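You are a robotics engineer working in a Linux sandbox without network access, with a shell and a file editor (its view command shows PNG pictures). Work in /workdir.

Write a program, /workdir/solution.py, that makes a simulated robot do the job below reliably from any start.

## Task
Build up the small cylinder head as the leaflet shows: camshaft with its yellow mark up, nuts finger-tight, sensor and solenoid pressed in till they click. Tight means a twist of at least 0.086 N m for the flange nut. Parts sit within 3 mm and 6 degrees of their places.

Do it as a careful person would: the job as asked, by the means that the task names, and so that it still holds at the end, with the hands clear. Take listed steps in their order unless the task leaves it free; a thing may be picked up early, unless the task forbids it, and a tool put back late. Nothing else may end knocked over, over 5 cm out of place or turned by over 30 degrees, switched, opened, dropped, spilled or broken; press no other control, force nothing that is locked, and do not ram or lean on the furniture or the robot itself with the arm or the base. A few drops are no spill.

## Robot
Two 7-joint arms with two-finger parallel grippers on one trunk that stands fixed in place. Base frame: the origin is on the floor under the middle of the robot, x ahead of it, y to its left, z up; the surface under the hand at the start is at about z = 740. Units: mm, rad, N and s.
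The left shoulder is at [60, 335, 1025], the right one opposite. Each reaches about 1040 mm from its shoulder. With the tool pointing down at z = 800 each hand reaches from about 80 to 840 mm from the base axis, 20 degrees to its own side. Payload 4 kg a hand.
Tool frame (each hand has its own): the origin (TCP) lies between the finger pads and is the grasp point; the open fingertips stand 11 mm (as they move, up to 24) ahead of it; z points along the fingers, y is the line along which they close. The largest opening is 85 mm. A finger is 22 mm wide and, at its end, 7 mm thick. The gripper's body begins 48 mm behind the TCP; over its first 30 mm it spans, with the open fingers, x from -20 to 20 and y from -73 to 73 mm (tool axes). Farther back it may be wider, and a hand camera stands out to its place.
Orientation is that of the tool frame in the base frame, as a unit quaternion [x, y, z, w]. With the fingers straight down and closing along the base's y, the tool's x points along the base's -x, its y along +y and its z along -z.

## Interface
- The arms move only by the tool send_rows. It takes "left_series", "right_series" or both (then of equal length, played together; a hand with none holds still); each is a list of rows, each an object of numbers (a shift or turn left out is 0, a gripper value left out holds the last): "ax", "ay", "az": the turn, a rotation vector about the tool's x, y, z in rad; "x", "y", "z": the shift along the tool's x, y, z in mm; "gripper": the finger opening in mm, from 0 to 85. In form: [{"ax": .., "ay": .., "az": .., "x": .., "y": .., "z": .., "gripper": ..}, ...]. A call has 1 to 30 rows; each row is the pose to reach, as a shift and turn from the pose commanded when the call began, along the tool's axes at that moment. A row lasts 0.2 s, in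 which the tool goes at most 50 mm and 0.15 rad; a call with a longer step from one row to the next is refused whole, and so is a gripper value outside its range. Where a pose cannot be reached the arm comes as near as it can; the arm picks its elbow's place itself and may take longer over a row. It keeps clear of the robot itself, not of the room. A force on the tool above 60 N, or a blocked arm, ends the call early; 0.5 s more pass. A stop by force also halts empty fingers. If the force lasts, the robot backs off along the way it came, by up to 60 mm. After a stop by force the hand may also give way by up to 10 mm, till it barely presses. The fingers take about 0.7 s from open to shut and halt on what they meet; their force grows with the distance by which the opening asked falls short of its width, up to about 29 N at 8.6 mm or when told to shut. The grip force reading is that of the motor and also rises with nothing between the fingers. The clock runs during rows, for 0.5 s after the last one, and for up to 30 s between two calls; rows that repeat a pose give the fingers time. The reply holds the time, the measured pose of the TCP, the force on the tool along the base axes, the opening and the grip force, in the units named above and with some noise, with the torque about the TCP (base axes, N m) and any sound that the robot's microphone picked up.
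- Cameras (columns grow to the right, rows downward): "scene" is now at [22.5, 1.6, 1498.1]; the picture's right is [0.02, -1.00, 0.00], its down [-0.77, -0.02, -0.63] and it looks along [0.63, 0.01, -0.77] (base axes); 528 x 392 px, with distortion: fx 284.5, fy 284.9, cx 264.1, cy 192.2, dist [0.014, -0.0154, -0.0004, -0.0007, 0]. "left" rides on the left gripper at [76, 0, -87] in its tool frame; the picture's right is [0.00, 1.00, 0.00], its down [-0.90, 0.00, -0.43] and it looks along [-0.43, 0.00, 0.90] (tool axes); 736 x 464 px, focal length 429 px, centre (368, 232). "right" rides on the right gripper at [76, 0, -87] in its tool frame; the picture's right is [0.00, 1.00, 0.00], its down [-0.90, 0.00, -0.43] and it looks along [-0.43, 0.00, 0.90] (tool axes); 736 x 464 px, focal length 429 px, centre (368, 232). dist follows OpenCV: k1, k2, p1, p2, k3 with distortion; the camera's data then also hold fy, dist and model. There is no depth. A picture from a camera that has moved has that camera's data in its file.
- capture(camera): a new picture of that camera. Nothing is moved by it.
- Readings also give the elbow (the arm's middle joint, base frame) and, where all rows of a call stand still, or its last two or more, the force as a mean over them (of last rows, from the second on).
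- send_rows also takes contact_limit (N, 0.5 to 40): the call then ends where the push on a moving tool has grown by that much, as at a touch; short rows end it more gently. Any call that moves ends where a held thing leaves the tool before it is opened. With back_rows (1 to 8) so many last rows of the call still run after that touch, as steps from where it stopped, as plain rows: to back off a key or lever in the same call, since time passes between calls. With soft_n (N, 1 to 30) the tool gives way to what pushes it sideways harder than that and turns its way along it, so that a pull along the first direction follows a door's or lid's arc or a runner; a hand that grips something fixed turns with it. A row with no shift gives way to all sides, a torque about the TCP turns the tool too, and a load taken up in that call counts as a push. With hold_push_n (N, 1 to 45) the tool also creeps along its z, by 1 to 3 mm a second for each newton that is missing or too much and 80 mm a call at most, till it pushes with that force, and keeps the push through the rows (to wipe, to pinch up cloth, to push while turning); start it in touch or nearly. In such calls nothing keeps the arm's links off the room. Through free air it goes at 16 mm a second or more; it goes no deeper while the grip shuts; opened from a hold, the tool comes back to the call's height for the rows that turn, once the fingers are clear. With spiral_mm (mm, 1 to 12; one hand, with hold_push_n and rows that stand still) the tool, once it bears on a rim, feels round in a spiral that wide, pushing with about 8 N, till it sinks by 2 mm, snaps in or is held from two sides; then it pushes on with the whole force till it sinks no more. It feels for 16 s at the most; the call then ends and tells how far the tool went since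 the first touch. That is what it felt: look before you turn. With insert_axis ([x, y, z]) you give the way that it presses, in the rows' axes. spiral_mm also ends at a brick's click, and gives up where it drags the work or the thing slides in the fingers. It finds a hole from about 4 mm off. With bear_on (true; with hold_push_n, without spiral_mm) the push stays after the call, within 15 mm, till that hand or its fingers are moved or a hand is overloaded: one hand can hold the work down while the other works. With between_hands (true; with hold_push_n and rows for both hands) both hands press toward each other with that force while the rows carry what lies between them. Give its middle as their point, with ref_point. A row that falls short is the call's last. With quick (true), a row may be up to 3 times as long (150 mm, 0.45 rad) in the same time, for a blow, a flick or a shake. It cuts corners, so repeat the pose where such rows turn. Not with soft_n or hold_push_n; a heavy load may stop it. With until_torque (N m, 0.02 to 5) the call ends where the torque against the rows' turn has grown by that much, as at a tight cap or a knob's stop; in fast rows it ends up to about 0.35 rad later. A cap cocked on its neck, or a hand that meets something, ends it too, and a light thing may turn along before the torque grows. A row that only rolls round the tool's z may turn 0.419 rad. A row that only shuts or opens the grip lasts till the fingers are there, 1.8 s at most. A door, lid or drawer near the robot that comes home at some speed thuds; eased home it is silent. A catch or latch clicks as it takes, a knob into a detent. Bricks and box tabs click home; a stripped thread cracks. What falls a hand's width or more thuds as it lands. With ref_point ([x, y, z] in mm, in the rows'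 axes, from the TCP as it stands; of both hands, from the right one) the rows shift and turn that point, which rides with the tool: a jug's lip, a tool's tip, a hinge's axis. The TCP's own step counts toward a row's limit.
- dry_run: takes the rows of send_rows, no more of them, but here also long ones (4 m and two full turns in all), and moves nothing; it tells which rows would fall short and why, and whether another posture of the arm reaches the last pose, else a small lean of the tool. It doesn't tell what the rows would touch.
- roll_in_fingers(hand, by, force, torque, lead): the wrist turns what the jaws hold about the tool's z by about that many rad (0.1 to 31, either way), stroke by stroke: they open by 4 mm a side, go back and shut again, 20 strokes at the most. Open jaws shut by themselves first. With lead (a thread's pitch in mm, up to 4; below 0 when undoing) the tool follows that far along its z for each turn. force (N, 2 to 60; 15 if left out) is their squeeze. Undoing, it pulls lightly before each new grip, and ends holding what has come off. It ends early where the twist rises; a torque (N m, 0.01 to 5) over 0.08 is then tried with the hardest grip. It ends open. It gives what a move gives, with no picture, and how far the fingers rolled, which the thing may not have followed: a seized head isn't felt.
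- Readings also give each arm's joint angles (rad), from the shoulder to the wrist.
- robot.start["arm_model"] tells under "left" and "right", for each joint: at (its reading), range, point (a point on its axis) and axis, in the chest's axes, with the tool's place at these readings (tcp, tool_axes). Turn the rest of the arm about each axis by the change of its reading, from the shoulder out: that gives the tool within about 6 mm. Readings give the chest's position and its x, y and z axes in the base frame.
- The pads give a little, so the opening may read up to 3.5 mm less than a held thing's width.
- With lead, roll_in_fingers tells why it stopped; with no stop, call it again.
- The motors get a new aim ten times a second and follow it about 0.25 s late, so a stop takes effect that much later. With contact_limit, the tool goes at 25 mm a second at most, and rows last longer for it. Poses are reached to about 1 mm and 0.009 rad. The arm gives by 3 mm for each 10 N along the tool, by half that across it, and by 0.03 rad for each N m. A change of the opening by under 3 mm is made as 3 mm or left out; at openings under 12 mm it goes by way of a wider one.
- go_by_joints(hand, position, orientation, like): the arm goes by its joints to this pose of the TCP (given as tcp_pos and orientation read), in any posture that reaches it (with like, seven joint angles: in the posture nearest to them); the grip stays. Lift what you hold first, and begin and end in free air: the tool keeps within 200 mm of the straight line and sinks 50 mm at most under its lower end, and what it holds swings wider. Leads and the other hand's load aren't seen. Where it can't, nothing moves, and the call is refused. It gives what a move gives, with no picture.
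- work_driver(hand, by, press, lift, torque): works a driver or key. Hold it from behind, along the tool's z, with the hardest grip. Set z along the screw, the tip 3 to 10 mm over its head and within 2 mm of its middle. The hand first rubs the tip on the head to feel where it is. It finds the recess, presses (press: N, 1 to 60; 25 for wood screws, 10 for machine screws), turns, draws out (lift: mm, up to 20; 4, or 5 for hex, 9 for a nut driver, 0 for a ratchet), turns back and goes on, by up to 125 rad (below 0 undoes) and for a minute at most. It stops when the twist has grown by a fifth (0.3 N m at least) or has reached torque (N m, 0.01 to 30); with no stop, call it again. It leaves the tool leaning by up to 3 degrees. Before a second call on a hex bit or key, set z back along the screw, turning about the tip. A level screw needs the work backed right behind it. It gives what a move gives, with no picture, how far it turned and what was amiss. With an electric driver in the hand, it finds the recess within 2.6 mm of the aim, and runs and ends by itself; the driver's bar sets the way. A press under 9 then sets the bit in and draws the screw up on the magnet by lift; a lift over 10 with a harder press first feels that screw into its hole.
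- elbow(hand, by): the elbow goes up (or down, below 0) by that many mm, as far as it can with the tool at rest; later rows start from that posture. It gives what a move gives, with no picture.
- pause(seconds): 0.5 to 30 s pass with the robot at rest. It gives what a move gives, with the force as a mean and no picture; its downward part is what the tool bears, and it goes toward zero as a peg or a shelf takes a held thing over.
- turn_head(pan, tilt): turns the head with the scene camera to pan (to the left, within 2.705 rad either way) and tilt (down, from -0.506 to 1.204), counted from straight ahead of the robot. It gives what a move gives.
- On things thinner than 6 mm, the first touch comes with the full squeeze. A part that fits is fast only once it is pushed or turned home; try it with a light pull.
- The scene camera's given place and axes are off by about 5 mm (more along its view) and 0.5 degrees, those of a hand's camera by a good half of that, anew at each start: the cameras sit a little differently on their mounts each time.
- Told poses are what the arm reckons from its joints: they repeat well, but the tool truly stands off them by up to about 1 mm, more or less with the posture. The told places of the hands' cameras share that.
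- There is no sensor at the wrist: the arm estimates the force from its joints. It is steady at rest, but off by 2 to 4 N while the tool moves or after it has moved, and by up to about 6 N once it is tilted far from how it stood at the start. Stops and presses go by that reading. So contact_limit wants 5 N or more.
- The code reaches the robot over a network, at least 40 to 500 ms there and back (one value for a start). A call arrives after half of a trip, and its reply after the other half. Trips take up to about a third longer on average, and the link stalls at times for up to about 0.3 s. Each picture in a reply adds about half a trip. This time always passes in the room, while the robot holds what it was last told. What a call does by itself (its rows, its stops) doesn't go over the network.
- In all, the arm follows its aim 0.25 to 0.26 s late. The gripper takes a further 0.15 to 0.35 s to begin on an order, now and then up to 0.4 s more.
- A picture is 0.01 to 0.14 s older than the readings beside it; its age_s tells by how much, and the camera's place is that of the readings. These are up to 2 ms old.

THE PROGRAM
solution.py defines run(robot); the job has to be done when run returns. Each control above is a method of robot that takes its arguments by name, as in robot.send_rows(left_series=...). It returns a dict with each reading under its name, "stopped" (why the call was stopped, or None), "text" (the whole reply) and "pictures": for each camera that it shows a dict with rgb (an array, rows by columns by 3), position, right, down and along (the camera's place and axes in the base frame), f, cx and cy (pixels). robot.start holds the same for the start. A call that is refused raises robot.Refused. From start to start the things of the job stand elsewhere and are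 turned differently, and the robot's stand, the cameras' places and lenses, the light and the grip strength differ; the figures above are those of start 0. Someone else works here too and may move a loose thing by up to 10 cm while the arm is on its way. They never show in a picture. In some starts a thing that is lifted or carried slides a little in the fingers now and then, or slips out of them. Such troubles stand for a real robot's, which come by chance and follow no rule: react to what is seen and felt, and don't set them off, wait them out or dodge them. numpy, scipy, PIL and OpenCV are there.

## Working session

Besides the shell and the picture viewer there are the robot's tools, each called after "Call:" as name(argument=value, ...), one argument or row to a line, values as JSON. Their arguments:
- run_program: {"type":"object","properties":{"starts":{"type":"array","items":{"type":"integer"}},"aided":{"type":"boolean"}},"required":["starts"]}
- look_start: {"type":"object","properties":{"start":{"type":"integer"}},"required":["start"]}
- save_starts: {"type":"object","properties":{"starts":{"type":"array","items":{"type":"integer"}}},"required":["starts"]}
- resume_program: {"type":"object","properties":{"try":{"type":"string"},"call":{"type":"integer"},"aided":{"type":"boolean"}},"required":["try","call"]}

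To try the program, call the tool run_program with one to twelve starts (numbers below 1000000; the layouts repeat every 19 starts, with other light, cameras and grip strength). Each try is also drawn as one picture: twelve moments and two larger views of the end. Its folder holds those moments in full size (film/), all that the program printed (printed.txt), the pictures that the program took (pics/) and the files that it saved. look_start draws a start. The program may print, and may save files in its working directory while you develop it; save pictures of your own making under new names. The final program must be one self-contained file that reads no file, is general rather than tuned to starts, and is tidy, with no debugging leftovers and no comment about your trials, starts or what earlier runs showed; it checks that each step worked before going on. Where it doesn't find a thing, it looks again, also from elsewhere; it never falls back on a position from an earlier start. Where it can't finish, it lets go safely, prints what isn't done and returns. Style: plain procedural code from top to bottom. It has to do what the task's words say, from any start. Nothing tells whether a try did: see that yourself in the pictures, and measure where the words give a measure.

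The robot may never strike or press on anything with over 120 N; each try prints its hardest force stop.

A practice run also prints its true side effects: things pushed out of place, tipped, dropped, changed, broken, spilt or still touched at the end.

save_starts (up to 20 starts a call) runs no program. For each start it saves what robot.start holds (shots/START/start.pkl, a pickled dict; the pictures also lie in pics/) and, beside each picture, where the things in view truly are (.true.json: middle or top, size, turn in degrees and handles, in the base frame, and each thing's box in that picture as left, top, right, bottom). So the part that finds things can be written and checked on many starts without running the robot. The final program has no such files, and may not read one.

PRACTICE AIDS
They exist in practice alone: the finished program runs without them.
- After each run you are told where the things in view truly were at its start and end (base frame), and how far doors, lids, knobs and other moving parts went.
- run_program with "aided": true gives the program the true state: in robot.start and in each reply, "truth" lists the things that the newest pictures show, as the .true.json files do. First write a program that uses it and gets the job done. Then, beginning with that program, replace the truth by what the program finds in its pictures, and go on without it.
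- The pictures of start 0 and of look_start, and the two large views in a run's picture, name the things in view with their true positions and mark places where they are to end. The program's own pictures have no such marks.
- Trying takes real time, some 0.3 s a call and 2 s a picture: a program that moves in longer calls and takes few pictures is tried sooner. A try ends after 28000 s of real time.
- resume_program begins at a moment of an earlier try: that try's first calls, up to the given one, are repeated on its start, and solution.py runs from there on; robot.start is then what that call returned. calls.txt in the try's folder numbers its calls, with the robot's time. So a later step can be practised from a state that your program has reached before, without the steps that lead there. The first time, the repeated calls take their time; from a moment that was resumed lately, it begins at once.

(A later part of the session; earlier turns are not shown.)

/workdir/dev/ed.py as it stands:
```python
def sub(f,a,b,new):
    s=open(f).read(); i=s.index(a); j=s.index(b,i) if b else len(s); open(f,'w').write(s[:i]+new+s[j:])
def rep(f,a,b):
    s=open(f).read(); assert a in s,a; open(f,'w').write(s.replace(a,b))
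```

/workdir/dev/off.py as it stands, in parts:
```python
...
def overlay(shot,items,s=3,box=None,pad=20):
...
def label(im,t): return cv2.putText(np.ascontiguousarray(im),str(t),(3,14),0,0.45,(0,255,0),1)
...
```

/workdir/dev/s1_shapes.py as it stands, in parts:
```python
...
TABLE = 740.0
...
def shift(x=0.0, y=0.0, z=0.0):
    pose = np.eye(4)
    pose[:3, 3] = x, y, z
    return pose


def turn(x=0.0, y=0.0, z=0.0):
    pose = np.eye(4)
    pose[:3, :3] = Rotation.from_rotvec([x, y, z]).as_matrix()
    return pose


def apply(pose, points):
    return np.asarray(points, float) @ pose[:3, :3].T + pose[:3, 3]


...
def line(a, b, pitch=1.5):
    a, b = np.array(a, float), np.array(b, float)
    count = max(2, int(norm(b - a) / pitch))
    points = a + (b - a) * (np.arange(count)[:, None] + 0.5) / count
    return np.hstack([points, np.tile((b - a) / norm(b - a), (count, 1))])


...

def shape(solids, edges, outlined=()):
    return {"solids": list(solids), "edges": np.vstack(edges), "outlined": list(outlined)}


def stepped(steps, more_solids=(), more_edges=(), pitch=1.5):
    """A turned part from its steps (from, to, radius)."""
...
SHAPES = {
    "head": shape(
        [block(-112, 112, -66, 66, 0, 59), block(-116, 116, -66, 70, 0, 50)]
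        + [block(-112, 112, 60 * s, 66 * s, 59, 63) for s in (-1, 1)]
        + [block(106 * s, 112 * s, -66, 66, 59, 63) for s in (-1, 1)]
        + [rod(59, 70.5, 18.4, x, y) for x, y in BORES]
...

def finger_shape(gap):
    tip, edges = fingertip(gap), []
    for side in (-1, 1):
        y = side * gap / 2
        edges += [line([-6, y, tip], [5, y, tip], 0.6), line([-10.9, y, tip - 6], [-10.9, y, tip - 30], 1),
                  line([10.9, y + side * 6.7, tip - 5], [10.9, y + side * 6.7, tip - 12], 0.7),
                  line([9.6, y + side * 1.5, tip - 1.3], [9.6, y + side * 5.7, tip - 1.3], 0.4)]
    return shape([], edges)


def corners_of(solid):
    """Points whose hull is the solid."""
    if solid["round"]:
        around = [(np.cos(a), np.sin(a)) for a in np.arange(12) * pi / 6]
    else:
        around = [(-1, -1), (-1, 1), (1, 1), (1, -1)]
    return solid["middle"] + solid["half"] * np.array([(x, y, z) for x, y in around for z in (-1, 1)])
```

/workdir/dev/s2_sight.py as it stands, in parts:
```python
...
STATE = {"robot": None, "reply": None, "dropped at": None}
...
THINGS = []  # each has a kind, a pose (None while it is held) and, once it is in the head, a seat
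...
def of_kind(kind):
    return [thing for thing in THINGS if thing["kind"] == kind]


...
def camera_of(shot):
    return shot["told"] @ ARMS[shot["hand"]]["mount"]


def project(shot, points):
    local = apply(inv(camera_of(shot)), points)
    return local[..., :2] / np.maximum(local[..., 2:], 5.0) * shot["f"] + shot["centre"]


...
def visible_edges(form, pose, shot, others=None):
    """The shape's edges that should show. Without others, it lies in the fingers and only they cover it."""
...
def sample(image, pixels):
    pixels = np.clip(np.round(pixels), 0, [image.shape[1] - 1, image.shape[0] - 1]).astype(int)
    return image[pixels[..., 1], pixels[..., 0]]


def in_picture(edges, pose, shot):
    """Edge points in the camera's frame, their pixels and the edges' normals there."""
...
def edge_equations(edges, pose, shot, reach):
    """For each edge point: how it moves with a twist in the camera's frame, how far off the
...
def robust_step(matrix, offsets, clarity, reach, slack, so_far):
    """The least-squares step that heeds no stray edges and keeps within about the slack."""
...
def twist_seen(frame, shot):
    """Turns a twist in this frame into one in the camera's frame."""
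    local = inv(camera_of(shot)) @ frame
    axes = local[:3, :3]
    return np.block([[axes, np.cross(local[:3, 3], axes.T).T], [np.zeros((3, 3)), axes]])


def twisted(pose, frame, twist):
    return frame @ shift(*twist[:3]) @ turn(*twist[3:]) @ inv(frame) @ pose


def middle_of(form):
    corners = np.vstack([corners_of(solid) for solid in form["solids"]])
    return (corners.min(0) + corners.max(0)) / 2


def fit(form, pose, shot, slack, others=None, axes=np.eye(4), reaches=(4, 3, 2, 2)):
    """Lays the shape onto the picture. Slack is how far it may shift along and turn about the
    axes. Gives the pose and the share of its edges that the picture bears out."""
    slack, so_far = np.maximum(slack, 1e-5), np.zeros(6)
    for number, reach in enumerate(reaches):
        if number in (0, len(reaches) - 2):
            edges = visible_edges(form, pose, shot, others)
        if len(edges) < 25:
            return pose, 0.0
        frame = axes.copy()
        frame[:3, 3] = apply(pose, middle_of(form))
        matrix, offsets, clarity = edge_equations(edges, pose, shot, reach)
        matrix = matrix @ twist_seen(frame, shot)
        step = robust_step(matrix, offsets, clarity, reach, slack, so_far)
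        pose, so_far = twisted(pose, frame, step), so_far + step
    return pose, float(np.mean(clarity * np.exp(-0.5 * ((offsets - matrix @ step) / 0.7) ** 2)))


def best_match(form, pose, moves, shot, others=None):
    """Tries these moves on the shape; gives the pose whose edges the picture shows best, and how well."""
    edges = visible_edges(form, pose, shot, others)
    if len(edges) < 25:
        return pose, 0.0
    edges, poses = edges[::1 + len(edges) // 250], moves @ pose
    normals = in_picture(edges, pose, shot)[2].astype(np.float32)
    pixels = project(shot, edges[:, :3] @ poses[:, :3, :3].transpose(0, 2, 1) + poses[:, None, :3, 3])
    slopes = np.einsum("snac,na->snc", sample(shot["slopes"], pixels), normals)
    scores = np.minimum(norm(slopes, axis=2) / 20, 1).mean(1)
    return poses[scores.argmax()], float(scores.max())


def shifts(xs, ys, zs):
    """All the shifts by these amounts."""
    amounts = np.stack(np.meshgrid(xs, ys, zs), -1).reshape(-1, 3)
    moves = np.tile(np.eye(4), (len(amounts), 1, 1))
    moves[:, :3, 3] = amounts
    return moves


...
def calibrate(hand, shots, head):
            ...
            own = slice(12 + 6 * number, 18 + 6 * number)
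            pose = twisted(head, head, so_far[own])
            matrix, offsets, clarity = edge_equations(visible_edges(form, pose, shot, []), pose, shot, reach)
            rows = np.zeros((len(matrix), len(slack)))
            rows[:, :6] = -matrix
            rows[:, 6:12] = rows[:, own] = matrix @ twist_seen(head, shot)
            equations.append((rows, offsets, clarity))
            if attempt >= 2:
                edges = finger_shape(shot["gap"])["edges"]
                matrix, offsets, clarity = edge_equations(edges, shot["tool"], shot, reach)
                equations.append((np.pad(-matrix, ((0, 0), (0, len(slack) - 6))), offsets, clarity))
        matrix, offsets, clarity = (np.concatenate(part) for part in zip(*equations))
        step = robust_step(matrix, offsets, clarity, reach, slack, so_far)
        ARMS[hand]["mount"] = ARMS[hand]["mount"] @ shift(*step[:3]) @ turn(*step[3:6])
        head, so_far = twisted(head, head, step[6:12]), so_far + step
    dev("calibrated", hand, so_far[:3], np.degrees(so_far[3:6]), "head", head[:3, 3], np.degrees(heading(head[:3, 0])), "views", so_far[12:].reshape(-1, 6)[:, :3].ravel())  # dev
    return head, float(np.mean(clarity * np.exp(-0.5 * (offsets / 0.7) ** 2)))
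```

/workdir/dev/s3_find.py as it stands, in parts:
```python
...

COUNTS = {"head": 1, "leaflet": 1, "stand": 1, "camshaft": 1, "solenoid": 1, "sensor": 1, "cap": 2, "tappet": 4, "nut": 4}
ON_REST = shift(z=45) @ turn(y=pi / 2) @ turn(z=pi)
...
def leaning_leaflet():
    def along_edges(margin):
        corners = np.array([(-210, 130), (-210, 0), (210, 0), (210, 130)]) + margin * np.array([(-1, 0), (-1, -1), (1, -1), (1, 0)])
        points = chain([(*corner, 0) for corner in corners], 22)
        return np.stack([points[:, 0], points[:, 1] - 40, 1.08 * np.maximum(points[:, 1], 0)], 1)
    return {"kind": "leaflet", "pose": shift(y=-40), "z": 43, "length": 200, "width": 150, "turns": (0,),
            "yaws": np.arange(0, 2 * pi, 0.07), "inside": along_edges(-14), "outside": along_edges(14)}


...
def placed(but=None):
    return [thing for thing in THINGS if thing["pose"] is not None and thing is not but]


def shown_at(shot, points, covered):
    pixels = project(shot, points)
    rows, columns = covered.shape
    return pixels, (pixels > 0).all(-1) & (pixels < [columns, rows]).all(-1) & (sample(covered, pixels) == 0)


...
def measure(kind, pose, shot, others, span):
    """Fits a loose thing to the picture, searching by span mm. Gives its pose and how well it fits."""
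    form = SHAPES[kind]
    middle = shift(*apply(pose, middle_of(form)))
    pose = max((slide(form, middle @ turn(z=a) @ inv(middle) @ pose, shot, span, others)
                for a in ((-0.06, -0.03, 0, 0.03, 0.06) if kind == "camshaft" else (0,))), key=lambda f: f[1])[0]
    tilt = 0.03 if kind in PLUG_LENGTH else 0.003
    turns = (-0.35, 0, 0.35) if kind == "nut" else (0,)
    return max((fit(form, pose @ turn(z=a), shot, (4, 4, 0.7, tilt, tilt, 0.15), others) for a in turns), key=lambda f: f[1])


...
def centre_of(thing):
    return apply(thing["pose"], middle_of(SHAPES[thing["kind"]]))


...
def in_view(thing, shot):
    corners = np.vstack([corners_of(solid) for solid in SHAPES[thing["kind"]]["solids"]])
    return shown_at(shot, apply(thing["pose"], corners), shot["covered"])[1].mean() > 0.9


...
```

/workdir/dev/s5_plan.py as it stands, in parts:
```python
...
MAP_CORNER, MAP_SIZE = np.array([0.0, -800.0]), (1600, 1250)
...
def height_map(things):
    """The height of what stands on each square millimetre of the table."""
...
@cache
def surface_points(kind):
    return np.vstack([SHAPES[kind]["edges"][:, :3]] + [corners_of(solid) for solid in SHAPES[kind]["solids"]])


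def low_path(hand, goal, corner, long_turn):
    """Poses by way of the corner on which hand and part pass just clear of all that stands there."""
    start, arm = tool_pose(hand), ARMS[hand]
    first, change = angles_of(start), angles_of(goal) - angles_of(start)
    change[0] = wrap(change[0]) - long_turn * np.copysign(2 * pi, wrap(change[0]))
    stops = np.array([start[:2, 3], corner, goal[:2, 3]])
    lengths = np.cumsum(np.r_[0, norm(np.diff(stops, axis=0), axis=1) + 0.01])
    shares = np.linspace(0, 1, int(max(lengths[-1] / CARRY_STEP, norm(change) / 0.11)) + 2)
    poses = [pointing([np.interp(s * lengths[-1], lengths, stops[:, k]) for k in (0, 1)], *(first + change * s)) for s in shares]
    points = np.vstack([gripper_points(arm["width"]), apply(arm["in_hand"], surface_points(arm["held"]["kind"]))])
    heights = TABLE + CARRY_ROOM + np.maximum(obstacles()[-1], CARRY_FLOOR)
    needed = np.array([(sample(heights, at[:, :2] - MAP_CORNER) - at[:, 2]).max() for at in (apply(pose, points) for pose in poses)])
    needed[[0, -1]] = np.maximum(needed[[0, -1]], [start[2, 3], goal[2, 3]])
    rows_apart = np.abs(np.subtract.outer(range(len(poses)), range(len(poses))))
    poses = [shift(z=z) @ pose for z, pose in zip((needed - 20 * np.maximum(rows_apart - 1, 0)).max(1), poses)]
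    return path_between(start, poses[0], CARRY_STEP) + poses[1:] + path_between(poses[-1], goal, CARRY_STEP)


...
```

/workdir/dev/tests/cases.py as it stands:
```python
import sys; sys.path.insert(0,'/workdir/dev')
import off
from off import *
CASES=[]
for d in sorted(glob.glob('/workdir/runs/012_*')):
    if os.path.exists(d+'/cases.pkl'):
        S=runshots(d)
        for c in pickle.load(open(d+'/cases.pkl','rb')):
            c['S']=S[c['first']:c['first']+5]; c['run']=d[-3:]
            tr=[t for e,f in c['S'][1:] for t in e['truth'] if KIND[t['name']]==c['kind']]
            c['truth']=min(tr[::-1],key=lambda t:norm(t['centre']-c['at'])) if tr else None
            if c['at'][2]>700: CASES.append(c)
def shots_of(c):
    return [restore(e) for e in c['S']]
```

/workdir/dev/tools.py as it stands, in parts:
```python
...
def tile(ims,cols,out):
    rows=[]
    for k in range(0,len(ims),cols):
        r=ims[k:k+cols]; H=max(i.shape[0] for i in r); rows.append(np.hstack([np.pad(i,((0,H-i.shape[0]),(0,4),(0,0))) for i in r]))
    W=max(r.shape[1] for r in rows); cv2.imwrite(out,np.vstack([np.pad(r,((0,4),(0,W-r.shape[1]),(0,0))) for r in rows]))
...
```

View /tmp/a.png

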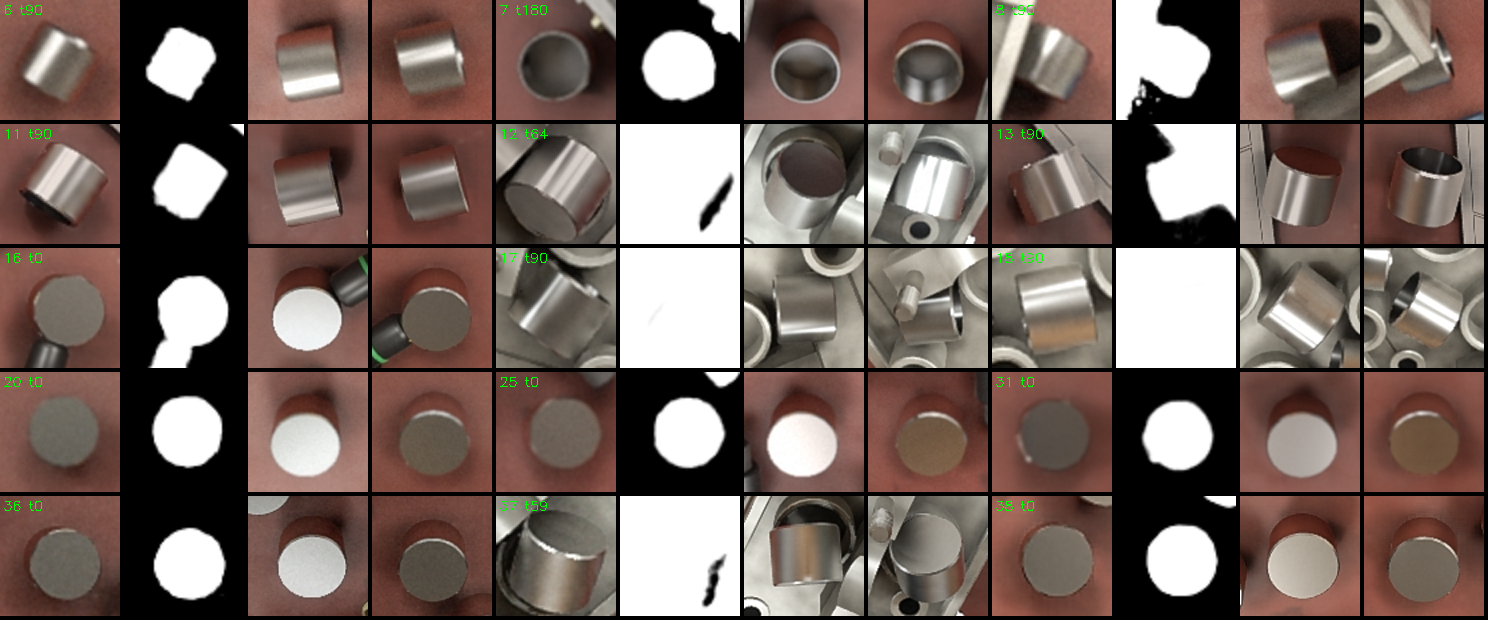

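```bash
cd /workdir/dev; python3 - <<'E'
from ed import *
sub('s2_sight.py','def fit(','def best_match','''def fit(form, pose, shots, slack, others=None, axes=np.eye(4), reaches=(4, 3, 2, 2)):
    """Lays the shape onto the pictures. Slack is how far it may shift along and turn about the
    axes. Gives the pose and the share of its edges that the pictures bear out."""
    slack, so_far = np.maximum(slack, 1e-5), np.zeros(6)
    for number, reach in enumerate(reaches):
        if number in (0, len(reaches) - 2):
            views = [(shot, visible_edges(form, pose, shot, others)) for shot in shots]
        if sum(len(edges) for _, edges in views) < 25 * len(shots):
            return pose, 0.0
        frame, equations = axes.copy(), []
        frame[:3, 3] = apply(pose, form["middle"])
        for shot, edges in views:
            if len(edges):
                matrix, offsets, clarity = edge_equations(edges, pose, shot, reach)
                equations.append((matrix @ twist_seen(frame, shot), offsets, clarity))
        matrix, offsets, clarity = (np.concatenate(part) for part in zip(*equations))
        step = robust_step(matrix, offsets, clarity, reach, slack, so_far)
        pose, so_far = twisted(pose, frame, step), so_far + step
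    return pose, float(np.mean(clarity * np.exp(-0.5 * ((offsets - matrix @ step) / 0.7) ** 2)))


''')
sub('s2_sight.py','def middle_of','def fit(','')
s=open('s1_shapes.py').read(); i=s.index('def corners_of'); co=s[i:]; s=s[:i]
s=s.replace('''def shape(solids, edges, outlined=()):
    return {"solids": list(solids), "edges": np.vstack(edges), "outlined": list(outlined)}
''',co+'''def shape(solids, edges, outlined=()):
    corners, edges = np.vstack([corners_of(solid) for solid in solids]), np.vstack(edges)
    return {"solids": list(solids), "edges": edges, "outlined": list(outlined), "corners": corners,
            "points": np.vstack([edges[:, :3], corners]), "middle": (corners.min(0) + corners.max(0)) / 2}
''').replace('return shape([], edges)','return np.vstack(edges)').replace('def finger_shape','def finger_edges')
open('s1_shapes.py','w').write(s)
import re,glob
for f in glob.glob('s[2-8]_*.py'):
    s=open(f).read()
    s=s.replace('middle_of(form)','form["middle"]').replace('middle_of(SHAPES[thing["kind"]])','SHAPES[thing["kind"]]["middle"]').replace('finger_shape(shot["gap"])["edges"]','finger_edges(shot["gap"])')
    s=re.sub(r'(fit\((?:form|SHAPES\[[^\]]*\]), (?:pose|pose @ turn\(z=a\)|best_match\(.*?\)\[0\])), shot,',r'\1, [shot],',s)
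    open(f,'w').write(s)
sub('s5_plan.py','@cache\ndef surface_points','def low_path','')
rep('s5_plan.py','surface_points(arm["held"]["kind"])','SHAPES[arm["held"]["kind"]]["points"]')
rep('s3_find.py','''    corners = np.vstack([corners_of(solid) for solid in SHAPES[thing["kind"]]["solids"]])
    return shown_at(shot, apply(thing["pose"], corners),''','''    return shown_at(shot, apply(thing["pose"], SHAPES[thing["kind"]]["corners"]),''')
rep('s3_find.py','"yaws": np.arange(0, 2 * pi, 0.07)','"yaws": np.arange(-0.85, 0.85, 0.07) - pi / 2')
E
grep -n "fit(\|middle_of" s*.py; cat > s3b_.txt <<'E'
E
rm s3b_.txt; cat > s3_hunt.py <<'E'


# ---------------------------------------------------------------- finding a part that lies anyhow

def new_edges(shot):
    """For each of twelve directions, how clearly each pixel shows an edge that no known thing explains."""
    if "new edges" not in shot:
        strengths = norm(shot["slopes"], axis=2)
        across, down = np.take_along_axis(shot["slopes"], strengths.argmax(2)[..., None, None], 3)[..., 0].transpose(2, 0, 1)
        directions = np.arange(12)[:, None, None] * pi / 12
        maps = np.clip(strengths.max(2) / 10 - 0.15, 0, 1) * np.maximum(np.cos(2 * (np.arctan2(down, across) - directions)), 0) ** 3
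        maps = np.float32(maps * (1 - shot["covered"]))
        for thing in placed():
            edges = visible_edges(SHAPES[thing["kind"]], thing["pose"], shot, placed(thing))
            _, pixels, normals = in_picture(edges, thing["pose"], shot)
            for pixel, normal, direction in zip(pixels, normals, direction_of(normals)):
                ends = [np.round(pixel + side * normal[::-1] * [-1, 1]).astype(int).tolist() for side in (-3, 3)]
                for near in range(direction - 2, direction + 3):
                    cv2.line(maps[near % 12], *ends, 0, 3)
        shot["new edges"] = maps
    return shot["new edges"]


def direction_of(normals):
    return np.round(np.arctan2(normals[:, 1], normals[:, 0]) * 12 / pi).astype(int) % 12


def edge_answers(maps, edges, pose, offsets, shot):
    """How well the maps bear these edges out, for the pose shifted by each of the offsets."""
    points, _, normals = in_picture(edges, pose, shot)
    x, y, depth = np.float32(offsets @ camera_of(shot)[:3, :3]).T[:, :, None] + np.float32(points).T[:, None]
    scale, (rows, columns) = np.float32(shot["f"]) / depth, maps.shape[1:]
    column, row = (np.clip(v * scale + np.float32(c + 0.5), 0, n - 1).astype(np.int32)
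                   for v, c, n in zip((x, y), shot["centre"], (columns, rows)))
    return maps.ravel()[row * columns + column + np.int32(direction_of(normals) * rows * columns)].mean(1)


def attitudes(kind):
    """All the ways in which such a part may be turned, in steps that move its ends by a few mm."""
    step, lowest = {"nut": (0.4, 0), "tappet": (0.26, 0), "cap": (0.17, 0.7), "camshaft": (0.045, 1.3)}.get(kind, (0.16, 0))
    highest = pi / 2 if kind in ("tappet", "cap") else pi - lowest
    axes = [turn(z=yaw) @ turn(y=tilt) for tilt in np.linspace(lowest, highest, 1 + 2 * round((highest - lowest) / step / 2))
            for yaw in np.linspace(0, 2 * pi, 1 + int(2 * pi * np.sin(tilt) / step), endpoint=False)]
    rolls = {"cap": [turn(z=a) @ turn(x=pi / 2) for a in np.arange(12) * pi / 6], "nut": [np.eye(4), turn(z=pi / 6)]}
    return [axis @ roll for axis in axes for roll in rolls.get(kind, [np.eye(4)])]


def places_near(point, radius, form):
    """Where the middle of such a shape may lie near the point: on the table, in the head or on top of things."""
    half = form["corners"].max(0) - form["middle"]
    steps = np.arange(-radius, radius + 1, 3.0)
    places = shifts(steps + point[0], steps + point[1], np.arange(half.min(), 145, 3.0) + TABLE)[:, :3, 3]
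    heights = height_map(placed())
    floor = cv2.morphologyEx(np.minimum(heights, 59), cv2.MORPH_OPEN, np.ones((55, 55), np.uint8))
    top = cv2.dilate(heights, np.ones((int(2 * half.max()),) * 2, np.uint8))
    low, high = (TABLE + sample(m, places[:, :2] - MAP_CORNER) for m in (floor, top))
    return places[(norm(places[:, :2] - point[:2], axis=1) <= radius) & (places[:, 2] > low + half.min() - 2)
                  & (places[:, 2] < high + min(half.max(), 1.3 * half.min()) + 2)]


def hunt(kind, shots, point, radius):
    """Tries every pose near the point on pictures from several sides; gives the best one and how well it fits."""
    form, others = SHAPES[kind], placed()
    places = places_near(point, radius, form)
    middle, tries = places.mean(0), []
    spread = [np.stack([cv2.blur(cv2.dilate(m, np.ones((3, 3), np.uint8)), (3, 3)) for m in new_edges(shot)]) for shot in shots]
    for attitude in attitudes(kind):
        pose, answers = shift(*middle) @ attitude @ shift(*-form["middle"]), np.zeros(len(places))
        for shot, maps in zip(shots, spread):
            edges = visible_edges(form, pose, shot)
            if len(edges):
                answers += edge_answers(maps, edges[::1 + len(edges) // 60], pose, places - middle, shot)
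        tries.append((answers.max(), shift(*(places[answers.argmax()] - middle)) @ pose))
    fits = []
    for coarse, pose in sorted(tries, key=lambda t: -t[0])[:24]:
        pose, score = fit(form, pose, shots, (3, 3, 3, 0.2, 0.2, 0.2), others, reaches=(5, 4, 3, 2, 2))
        views = [(shot, visible_edges(form, pose, shot, others)) for shot in shots]
        count = sum(len(edges) for _, edges in views)
        fresh = sum(len(edges) * edge_answers(new_edges(shot), edges, pose, np.zeros((1, 3)), shot)[0] for shot, edges in views if len(edges))
        whole = sum(len(visible_edges(form, pose, shot)) for shot in shots)
        fits.append((pose, np.sqrt(score * fresh / max(count, 0.6 * whole, 1)), score, coarse / len(shots), count / max(whole, 1)))
    STATE["fits"] = fits  # dev
    return max(fits, key=lambda f: f[1])[:2]
E
cat > tests/h1.py <<'E'
import sys; sys.path.insert(0,'/workdir/dev/tests')
from cases import *
MID={'tappet':12,'cap':10,'nut':6,'solenoid':34,'sensor':28,'camshaft':-15}
ims=[]; res={}
sel=[int(a) for a in sys.argv[1:]] or range(len(CASES))
for n in sel:
    c=CASES[n]; ss=shots_of(c)[1:]; t=time.time(); kind=c['kind']
    L=of_kind('leaflet'); THINGS[:]=[t for t in THINGS if t['kind']!='leaflet']+[max(L,key=lambda t:t['score'])]
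    for m,p in res.items():
        if CASES[m]['run']==c['run']: THINGS.append(dict(kind=CASES[m]['kind'],pose=p,seat=None))
    pose,sc=hunt(kind,ss,c['aim'],70 if c['aim'][2]>TABLE+50 else 21)
    err=apply(pose,[0,0,MID[kind]])-c['truth']['centre']; F=STATE['fits']; b=max(F,key=lambda f:f[1])
    if norm(err)<3: res[n]=pose
    wrong=[f for f in F if norm(apply(f[0],[0,0,MID[kind]])-c['truth']['centre'])>6]
    flip=[f for f in F if f[0][:3,2]@pose[:3,2]<0.9]
    print(n,kind,'z%d'%c['at'][2],'err',err.round(1),'tilt %.0f/%d'%(np.degrees(np.arccos(pose[2,2])),c['truth']['tilt']),np.round(b[1:],2),'rank',[k for k,f in enumerate(F) if f[1]>sc-0.03][:3],'wrong %.2f'%max([f[1] for f in wrong]+[0]),'other att %.2f'%max([f[1] for f in flip]+[0]),'%.0fs'%(time.time()-t),flush=True)
    for s in ss[:3:2]:
        u=project(s,c['at']).astype(int); r=22 if kind=='nut' else 45 if kind=='tappet' else 80 if kind!='camshaft' else 200
        box=np.clip(np.r_[u-r,u+r],0,[736,464,736,464]); ims.append(label(overlay(s,[(kind,pose,placed())],s=90/r,box=box),n))
tile(ims,8); pickle.dump(res,open('/tmp/hunt.pkl','wb'))
E
time python3 tests/h1.py
```

```text
s2_sight.py:187:def fit(form, pose, shots, slack, others=None, axes=np.eye(4), reaches=(4, 3, 2, 2)):
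s2_sight.py:243:        pose = fit(form, pose, [shot], (9, 9, 5, 0.01, 0.01, 0.1), [], reaches=(5, 4, 3, 2))[0]
s3_find.py:122:    return max((fit(form, pose @ turn(z=a), [shot], (4, 4, 0.7, tilt, tilt, 0.15), others) for a in turns), key=lambda f: f[1])
s6_look.py:81:    pose, score = fit(SHAPES["head"], pose, [shot], (3, 3, 1, 0.002, 0.002, 0.01), placed(head))
s7_handle.py:41:    fits = [fit(SHAPES[kind], best_match(SHAPES[kind], believed, pads @ moves @ inv(pads), shot)[0], [shot], slack, axes=pads,
s7_handle.py:253:    pose, score = fit(form, pose, [shot], (0.4, 0.4, 2, 0.02, 0.02, 0.05), others)
0 nut z804 err [0.3 1.1 0.3] tilt 3/0 [0.6  0.76 0.4  0.45] rank [2, 7, 11] wrong 0.34 other att 0.43 14s
1 nut z809 err [0.5 0.6 0.6] tilt 15/16 [0.56 0.68 0.41 0.7 ] rank [3, 5, 6] wrong 0.00 other att 0.43 15s
2 nut z805 err [0.8 1.4 1.9] tilt 103/90 [0.34 0.44 0.32 0.64] rank [6, 7, 16] wrong 0.30 other att 0.33 15s
3 nut z748 err [ 0.2  1.2 -2.1] tilt 70/101 [0.33 0.32 0.45 0.88] rank [1, 2, 3] wrong 0.21 other att 0.32 3s
4 sensor z752 err [0.2 0.1 0.2] tilt 92/93 [0.49 0.59 0.49 1.  ] rank [0, 1, 2] wrong 0.19 other att 0.19 8s
5 cap z749 err [-0.8  0.3  0.7] tilt 89/90 [0.62 0.58 0.59 0.91] rank [0, 1, 2] wrong 0.00 other att 0.39 30s
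6 tappet z755 err [-0.5  1.3  0.7] tilt 91/90 [0.44 0.44 0.51 1.  ] rank [0, 2, 17] wrong 0.19 other att 0.41 3s
7 tappet z752 err [-0.6  0.  -0.9] tilt 1/180 [0.56 0.5  0.6  0.96] rank [0, 1, 2] wrong 0.36 other att 0.36 3s
8 tappet z755 err [-0.9  2.1 -0.4] tilt 91/90 [0.43 0.42 0.55 0.71] rank [0, 1, 2] wrong 0.23 other att 0.43 3s
9 camshaft z758 err [-1.   0.2  0.2] tilt 92/10 [0.47 0.47 0.42 0.99] rank [0, 1, 2] wrong 0.24 other att 0.00 88s
10 nut z748 err [-0.3 -0.7 -1. ] tilt 101/101 [0.48 0.56 0.52 1.  ] rank [0, 6, 14] wrong 0.00 other att 0.42 3s
11 tappet z755 err [1.1 0.4 0.2] tilt 91/90 [0.42 0.4  0.32 1.  ] rank [0, 1, 2] wrong 0.22 other att 0.41 3s
12 tappet z821 err [ 0.2 -0.8  0.8] tilt 63/64 [0.39 0.51 0.39 0.92] rank [0, 1] wrong 0.27 other att 0.27 12s
13 tappet z755 err [ 0.1 -0.1  1.2] tilt 91/90 [0.47 0.5  0.32 1.  ] rank [0, 1, 4] wrong 0.23 other att 0.44 3s
14 camshaft z846 err [ 0.4 -0.1  1.2] tilt 96/22 [0.53 0.56 0.4  0.95] rank [0, 1, 2] wrong 0.35 other att 0.35 354s
15 nut z748 err [ 0.1 -2.   0.4] tilt 105/90 [0.37 0.42 0.45 1.  ] rank [7] wrong 0.00 other att 0.33 3s
16 tappet z752 err [ 0.8 -0.8 -0.2] tilt 0/0 [0.58 0.56 0.4  0.99] rank [0, 1, 2] wrong 0.34 other att 0.28 4s
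17 tappet z813 err [ 0.6 -0.4 -0.3] tilt 92/90 [0.47 0.56 0.47 0.84] rank [0, 1, 2] wrong 0.30 other att 0.45 12s
Still running in the background as job /tmp/bash_jobs.1000/2f56a8598a7c (pid 1644).
```

```bash
tail -25 /tmp/bash_jobs.1000/2f56a8598a7c/stdout
```

```text
18 tappet z813 err [ 0.4 -0.6 -0.7] tilt 91/90 [0.49 0.56 0.54 0.9 ] rank [0, 1, 17] wrong 0.41 other att 0.48 12s
19 camshaft z839 err [ 0.3 -0.9 -0.7] tilt 90/7 [0.53 0.62 0.44 0.93] rank [0, 1, 2] wrong 0.34 other att 0.34 339s
20 tappet z752 err [ 1.2 -0.2  0.1] tilt 1/0 [0.53 0.47 0.38 1.  ] rank [0, 1, 2] wrong 0.34 other att 0.00 3s
21 nut z809 err [ 0.9 -0.5  1.3] tilt 31/30 [0.54 0.67 0.42 0.73] rank [2, 4, 10] wrong 0.37 other att 0.37 15s
22 nut z748 err [ 1.3 -0.   0.1] tilt 100/101 [0.46 0.52 0.51 1.  ] rank [1, 4, 7] wrong 0.00 other att 0.36 3s
23 nut z748 err [ 1.5 -0.2  0.2] tilt 85/90 [0.39 0.48 0.45 0.86] rank [2, 20] wrong 0.00 other att 0.34 3s
24 sensor z830 err [0.6 0.3 0.6] tilt 19/20 [0.5  0.59 0.41 0.96] rank [0, 1, 2] wrong 0.29 other att 0.29 79s
25 tappet z752 err [ 0.5 -1.2  0.6] tilt 2/0 [0.56 0.5  0.54 1.  ] rank [0, 1, 2] wrong 0.33 other att 0.00 3s
26 nut z747 err [ 1.2 -1.1  2. ] tilt 84/90 [0.34 0.37 0.47 1.  ] rank [1, 3, 12] wrong 0.30 other att 0.31 3s
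27 nut z804 err [ 0.2 -1.2  0.9] tilt 3/0 [0.56 0.54 0.55 0.68] rank [2, 5, 6] wrong 0.00 other att 0.49 14s
28 nut z804 err [ 0.5 -1.1  1.1] tilt 2/0 [0.54 0.56 0.53 0.68] rank [0, 3, 10] wrong 0.00 other att 0.42 15s
29 nut z804 err [ 0.7 -1.2  0.7] tilt 1/0 [0.56 0.64 0.45 0.59] rank [3, 8, 11] wrong 0.23 other att 0.44 14s
30 nut z747 err [-0.5 -0.2 -0.7] tilt 90/90 [0.42 0.52 0.51 1.  ] rank [2, 3, 5] wrong 0.00 other att 0.35 2s
31 tappet z752 err [0.6 0.4 0. ] tilt 1/0 [0.51 0.47 0.54 1.  ] rank [0, 1, 2] wrong 0.35 other att 0.00 3s
32 nut z810 err [ 0.7 -1.1  0.6] tilt 1/0 [0.64 0.71 0.6  1.  ] rank [3, 15, 18] wrong 0.00 other att 0.47 11s
33 nut z804 err [0.9 0.1 0.9] tilt 6/6 [0.59 0.6  0.65 0.84] rank [0, 1, 9] wrong 0.00 other att 0.42 10s
34 nut z804 err [0.2 0.1 0.9] tilt 1/0 [0.57 0.6  0.51 0.66] rank [2] wrong 0.37 other att 0.49 10s
35 nut z746 err [-0.7 -0.5  0.5] tilt 0/0 [0.76 0.83 0.63 1.  ] rank [10, 18, 20] wrong 0.00 other att 0.47 3s
36 tappet z752 err [-1.  -0.5  0.7] tilt 1/0 [0.63 0.6  0.58 1.  ] rank [0, 1, 2] wrong 0.32 other att 0.32 3s
37 tappet z824 err [-0.7  0.3  0.2] tilt 59/59 [0.47 0.64 0.47 0.92] rank [0, 1, 3] wrong 0.28 other att 0.28 11s
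38 tappet z752 err [-0.4 -0.5 -0.3] tilt 0/0 [0.62 0.61 0.44 1.  ] rank [0, 1, 2] wrong 0.00 other att 0.00 3s
39 nut z805 err [-0.2 -0.1 -0.4] tilt 87/90 [0.48 0.58 0.47 0.94] rank [0, 1, 8] wrong 0.00 other att 0.36 14s
40 nut z747 err [-0.8 -0.4  1.7] tilt 98/90 [0.44 0.49 0.52 1.  ] rank [0, 2] wrong 0.39 other att 0.39 3s
41 nut z805 err [-0.4  0.2  1. ] tilt 86/90 [0.51 0.6  0.42 0.77] rank [0] wrong 0.28 other att 0.41 14s
42 nut z748 err [ 0.3 -1.5 -0.5] tilt 91/101 [0.44 0.54 0.38 0.8 ] rank [1, 2, 6] wrong 0.00 other att 0.34 3s
```

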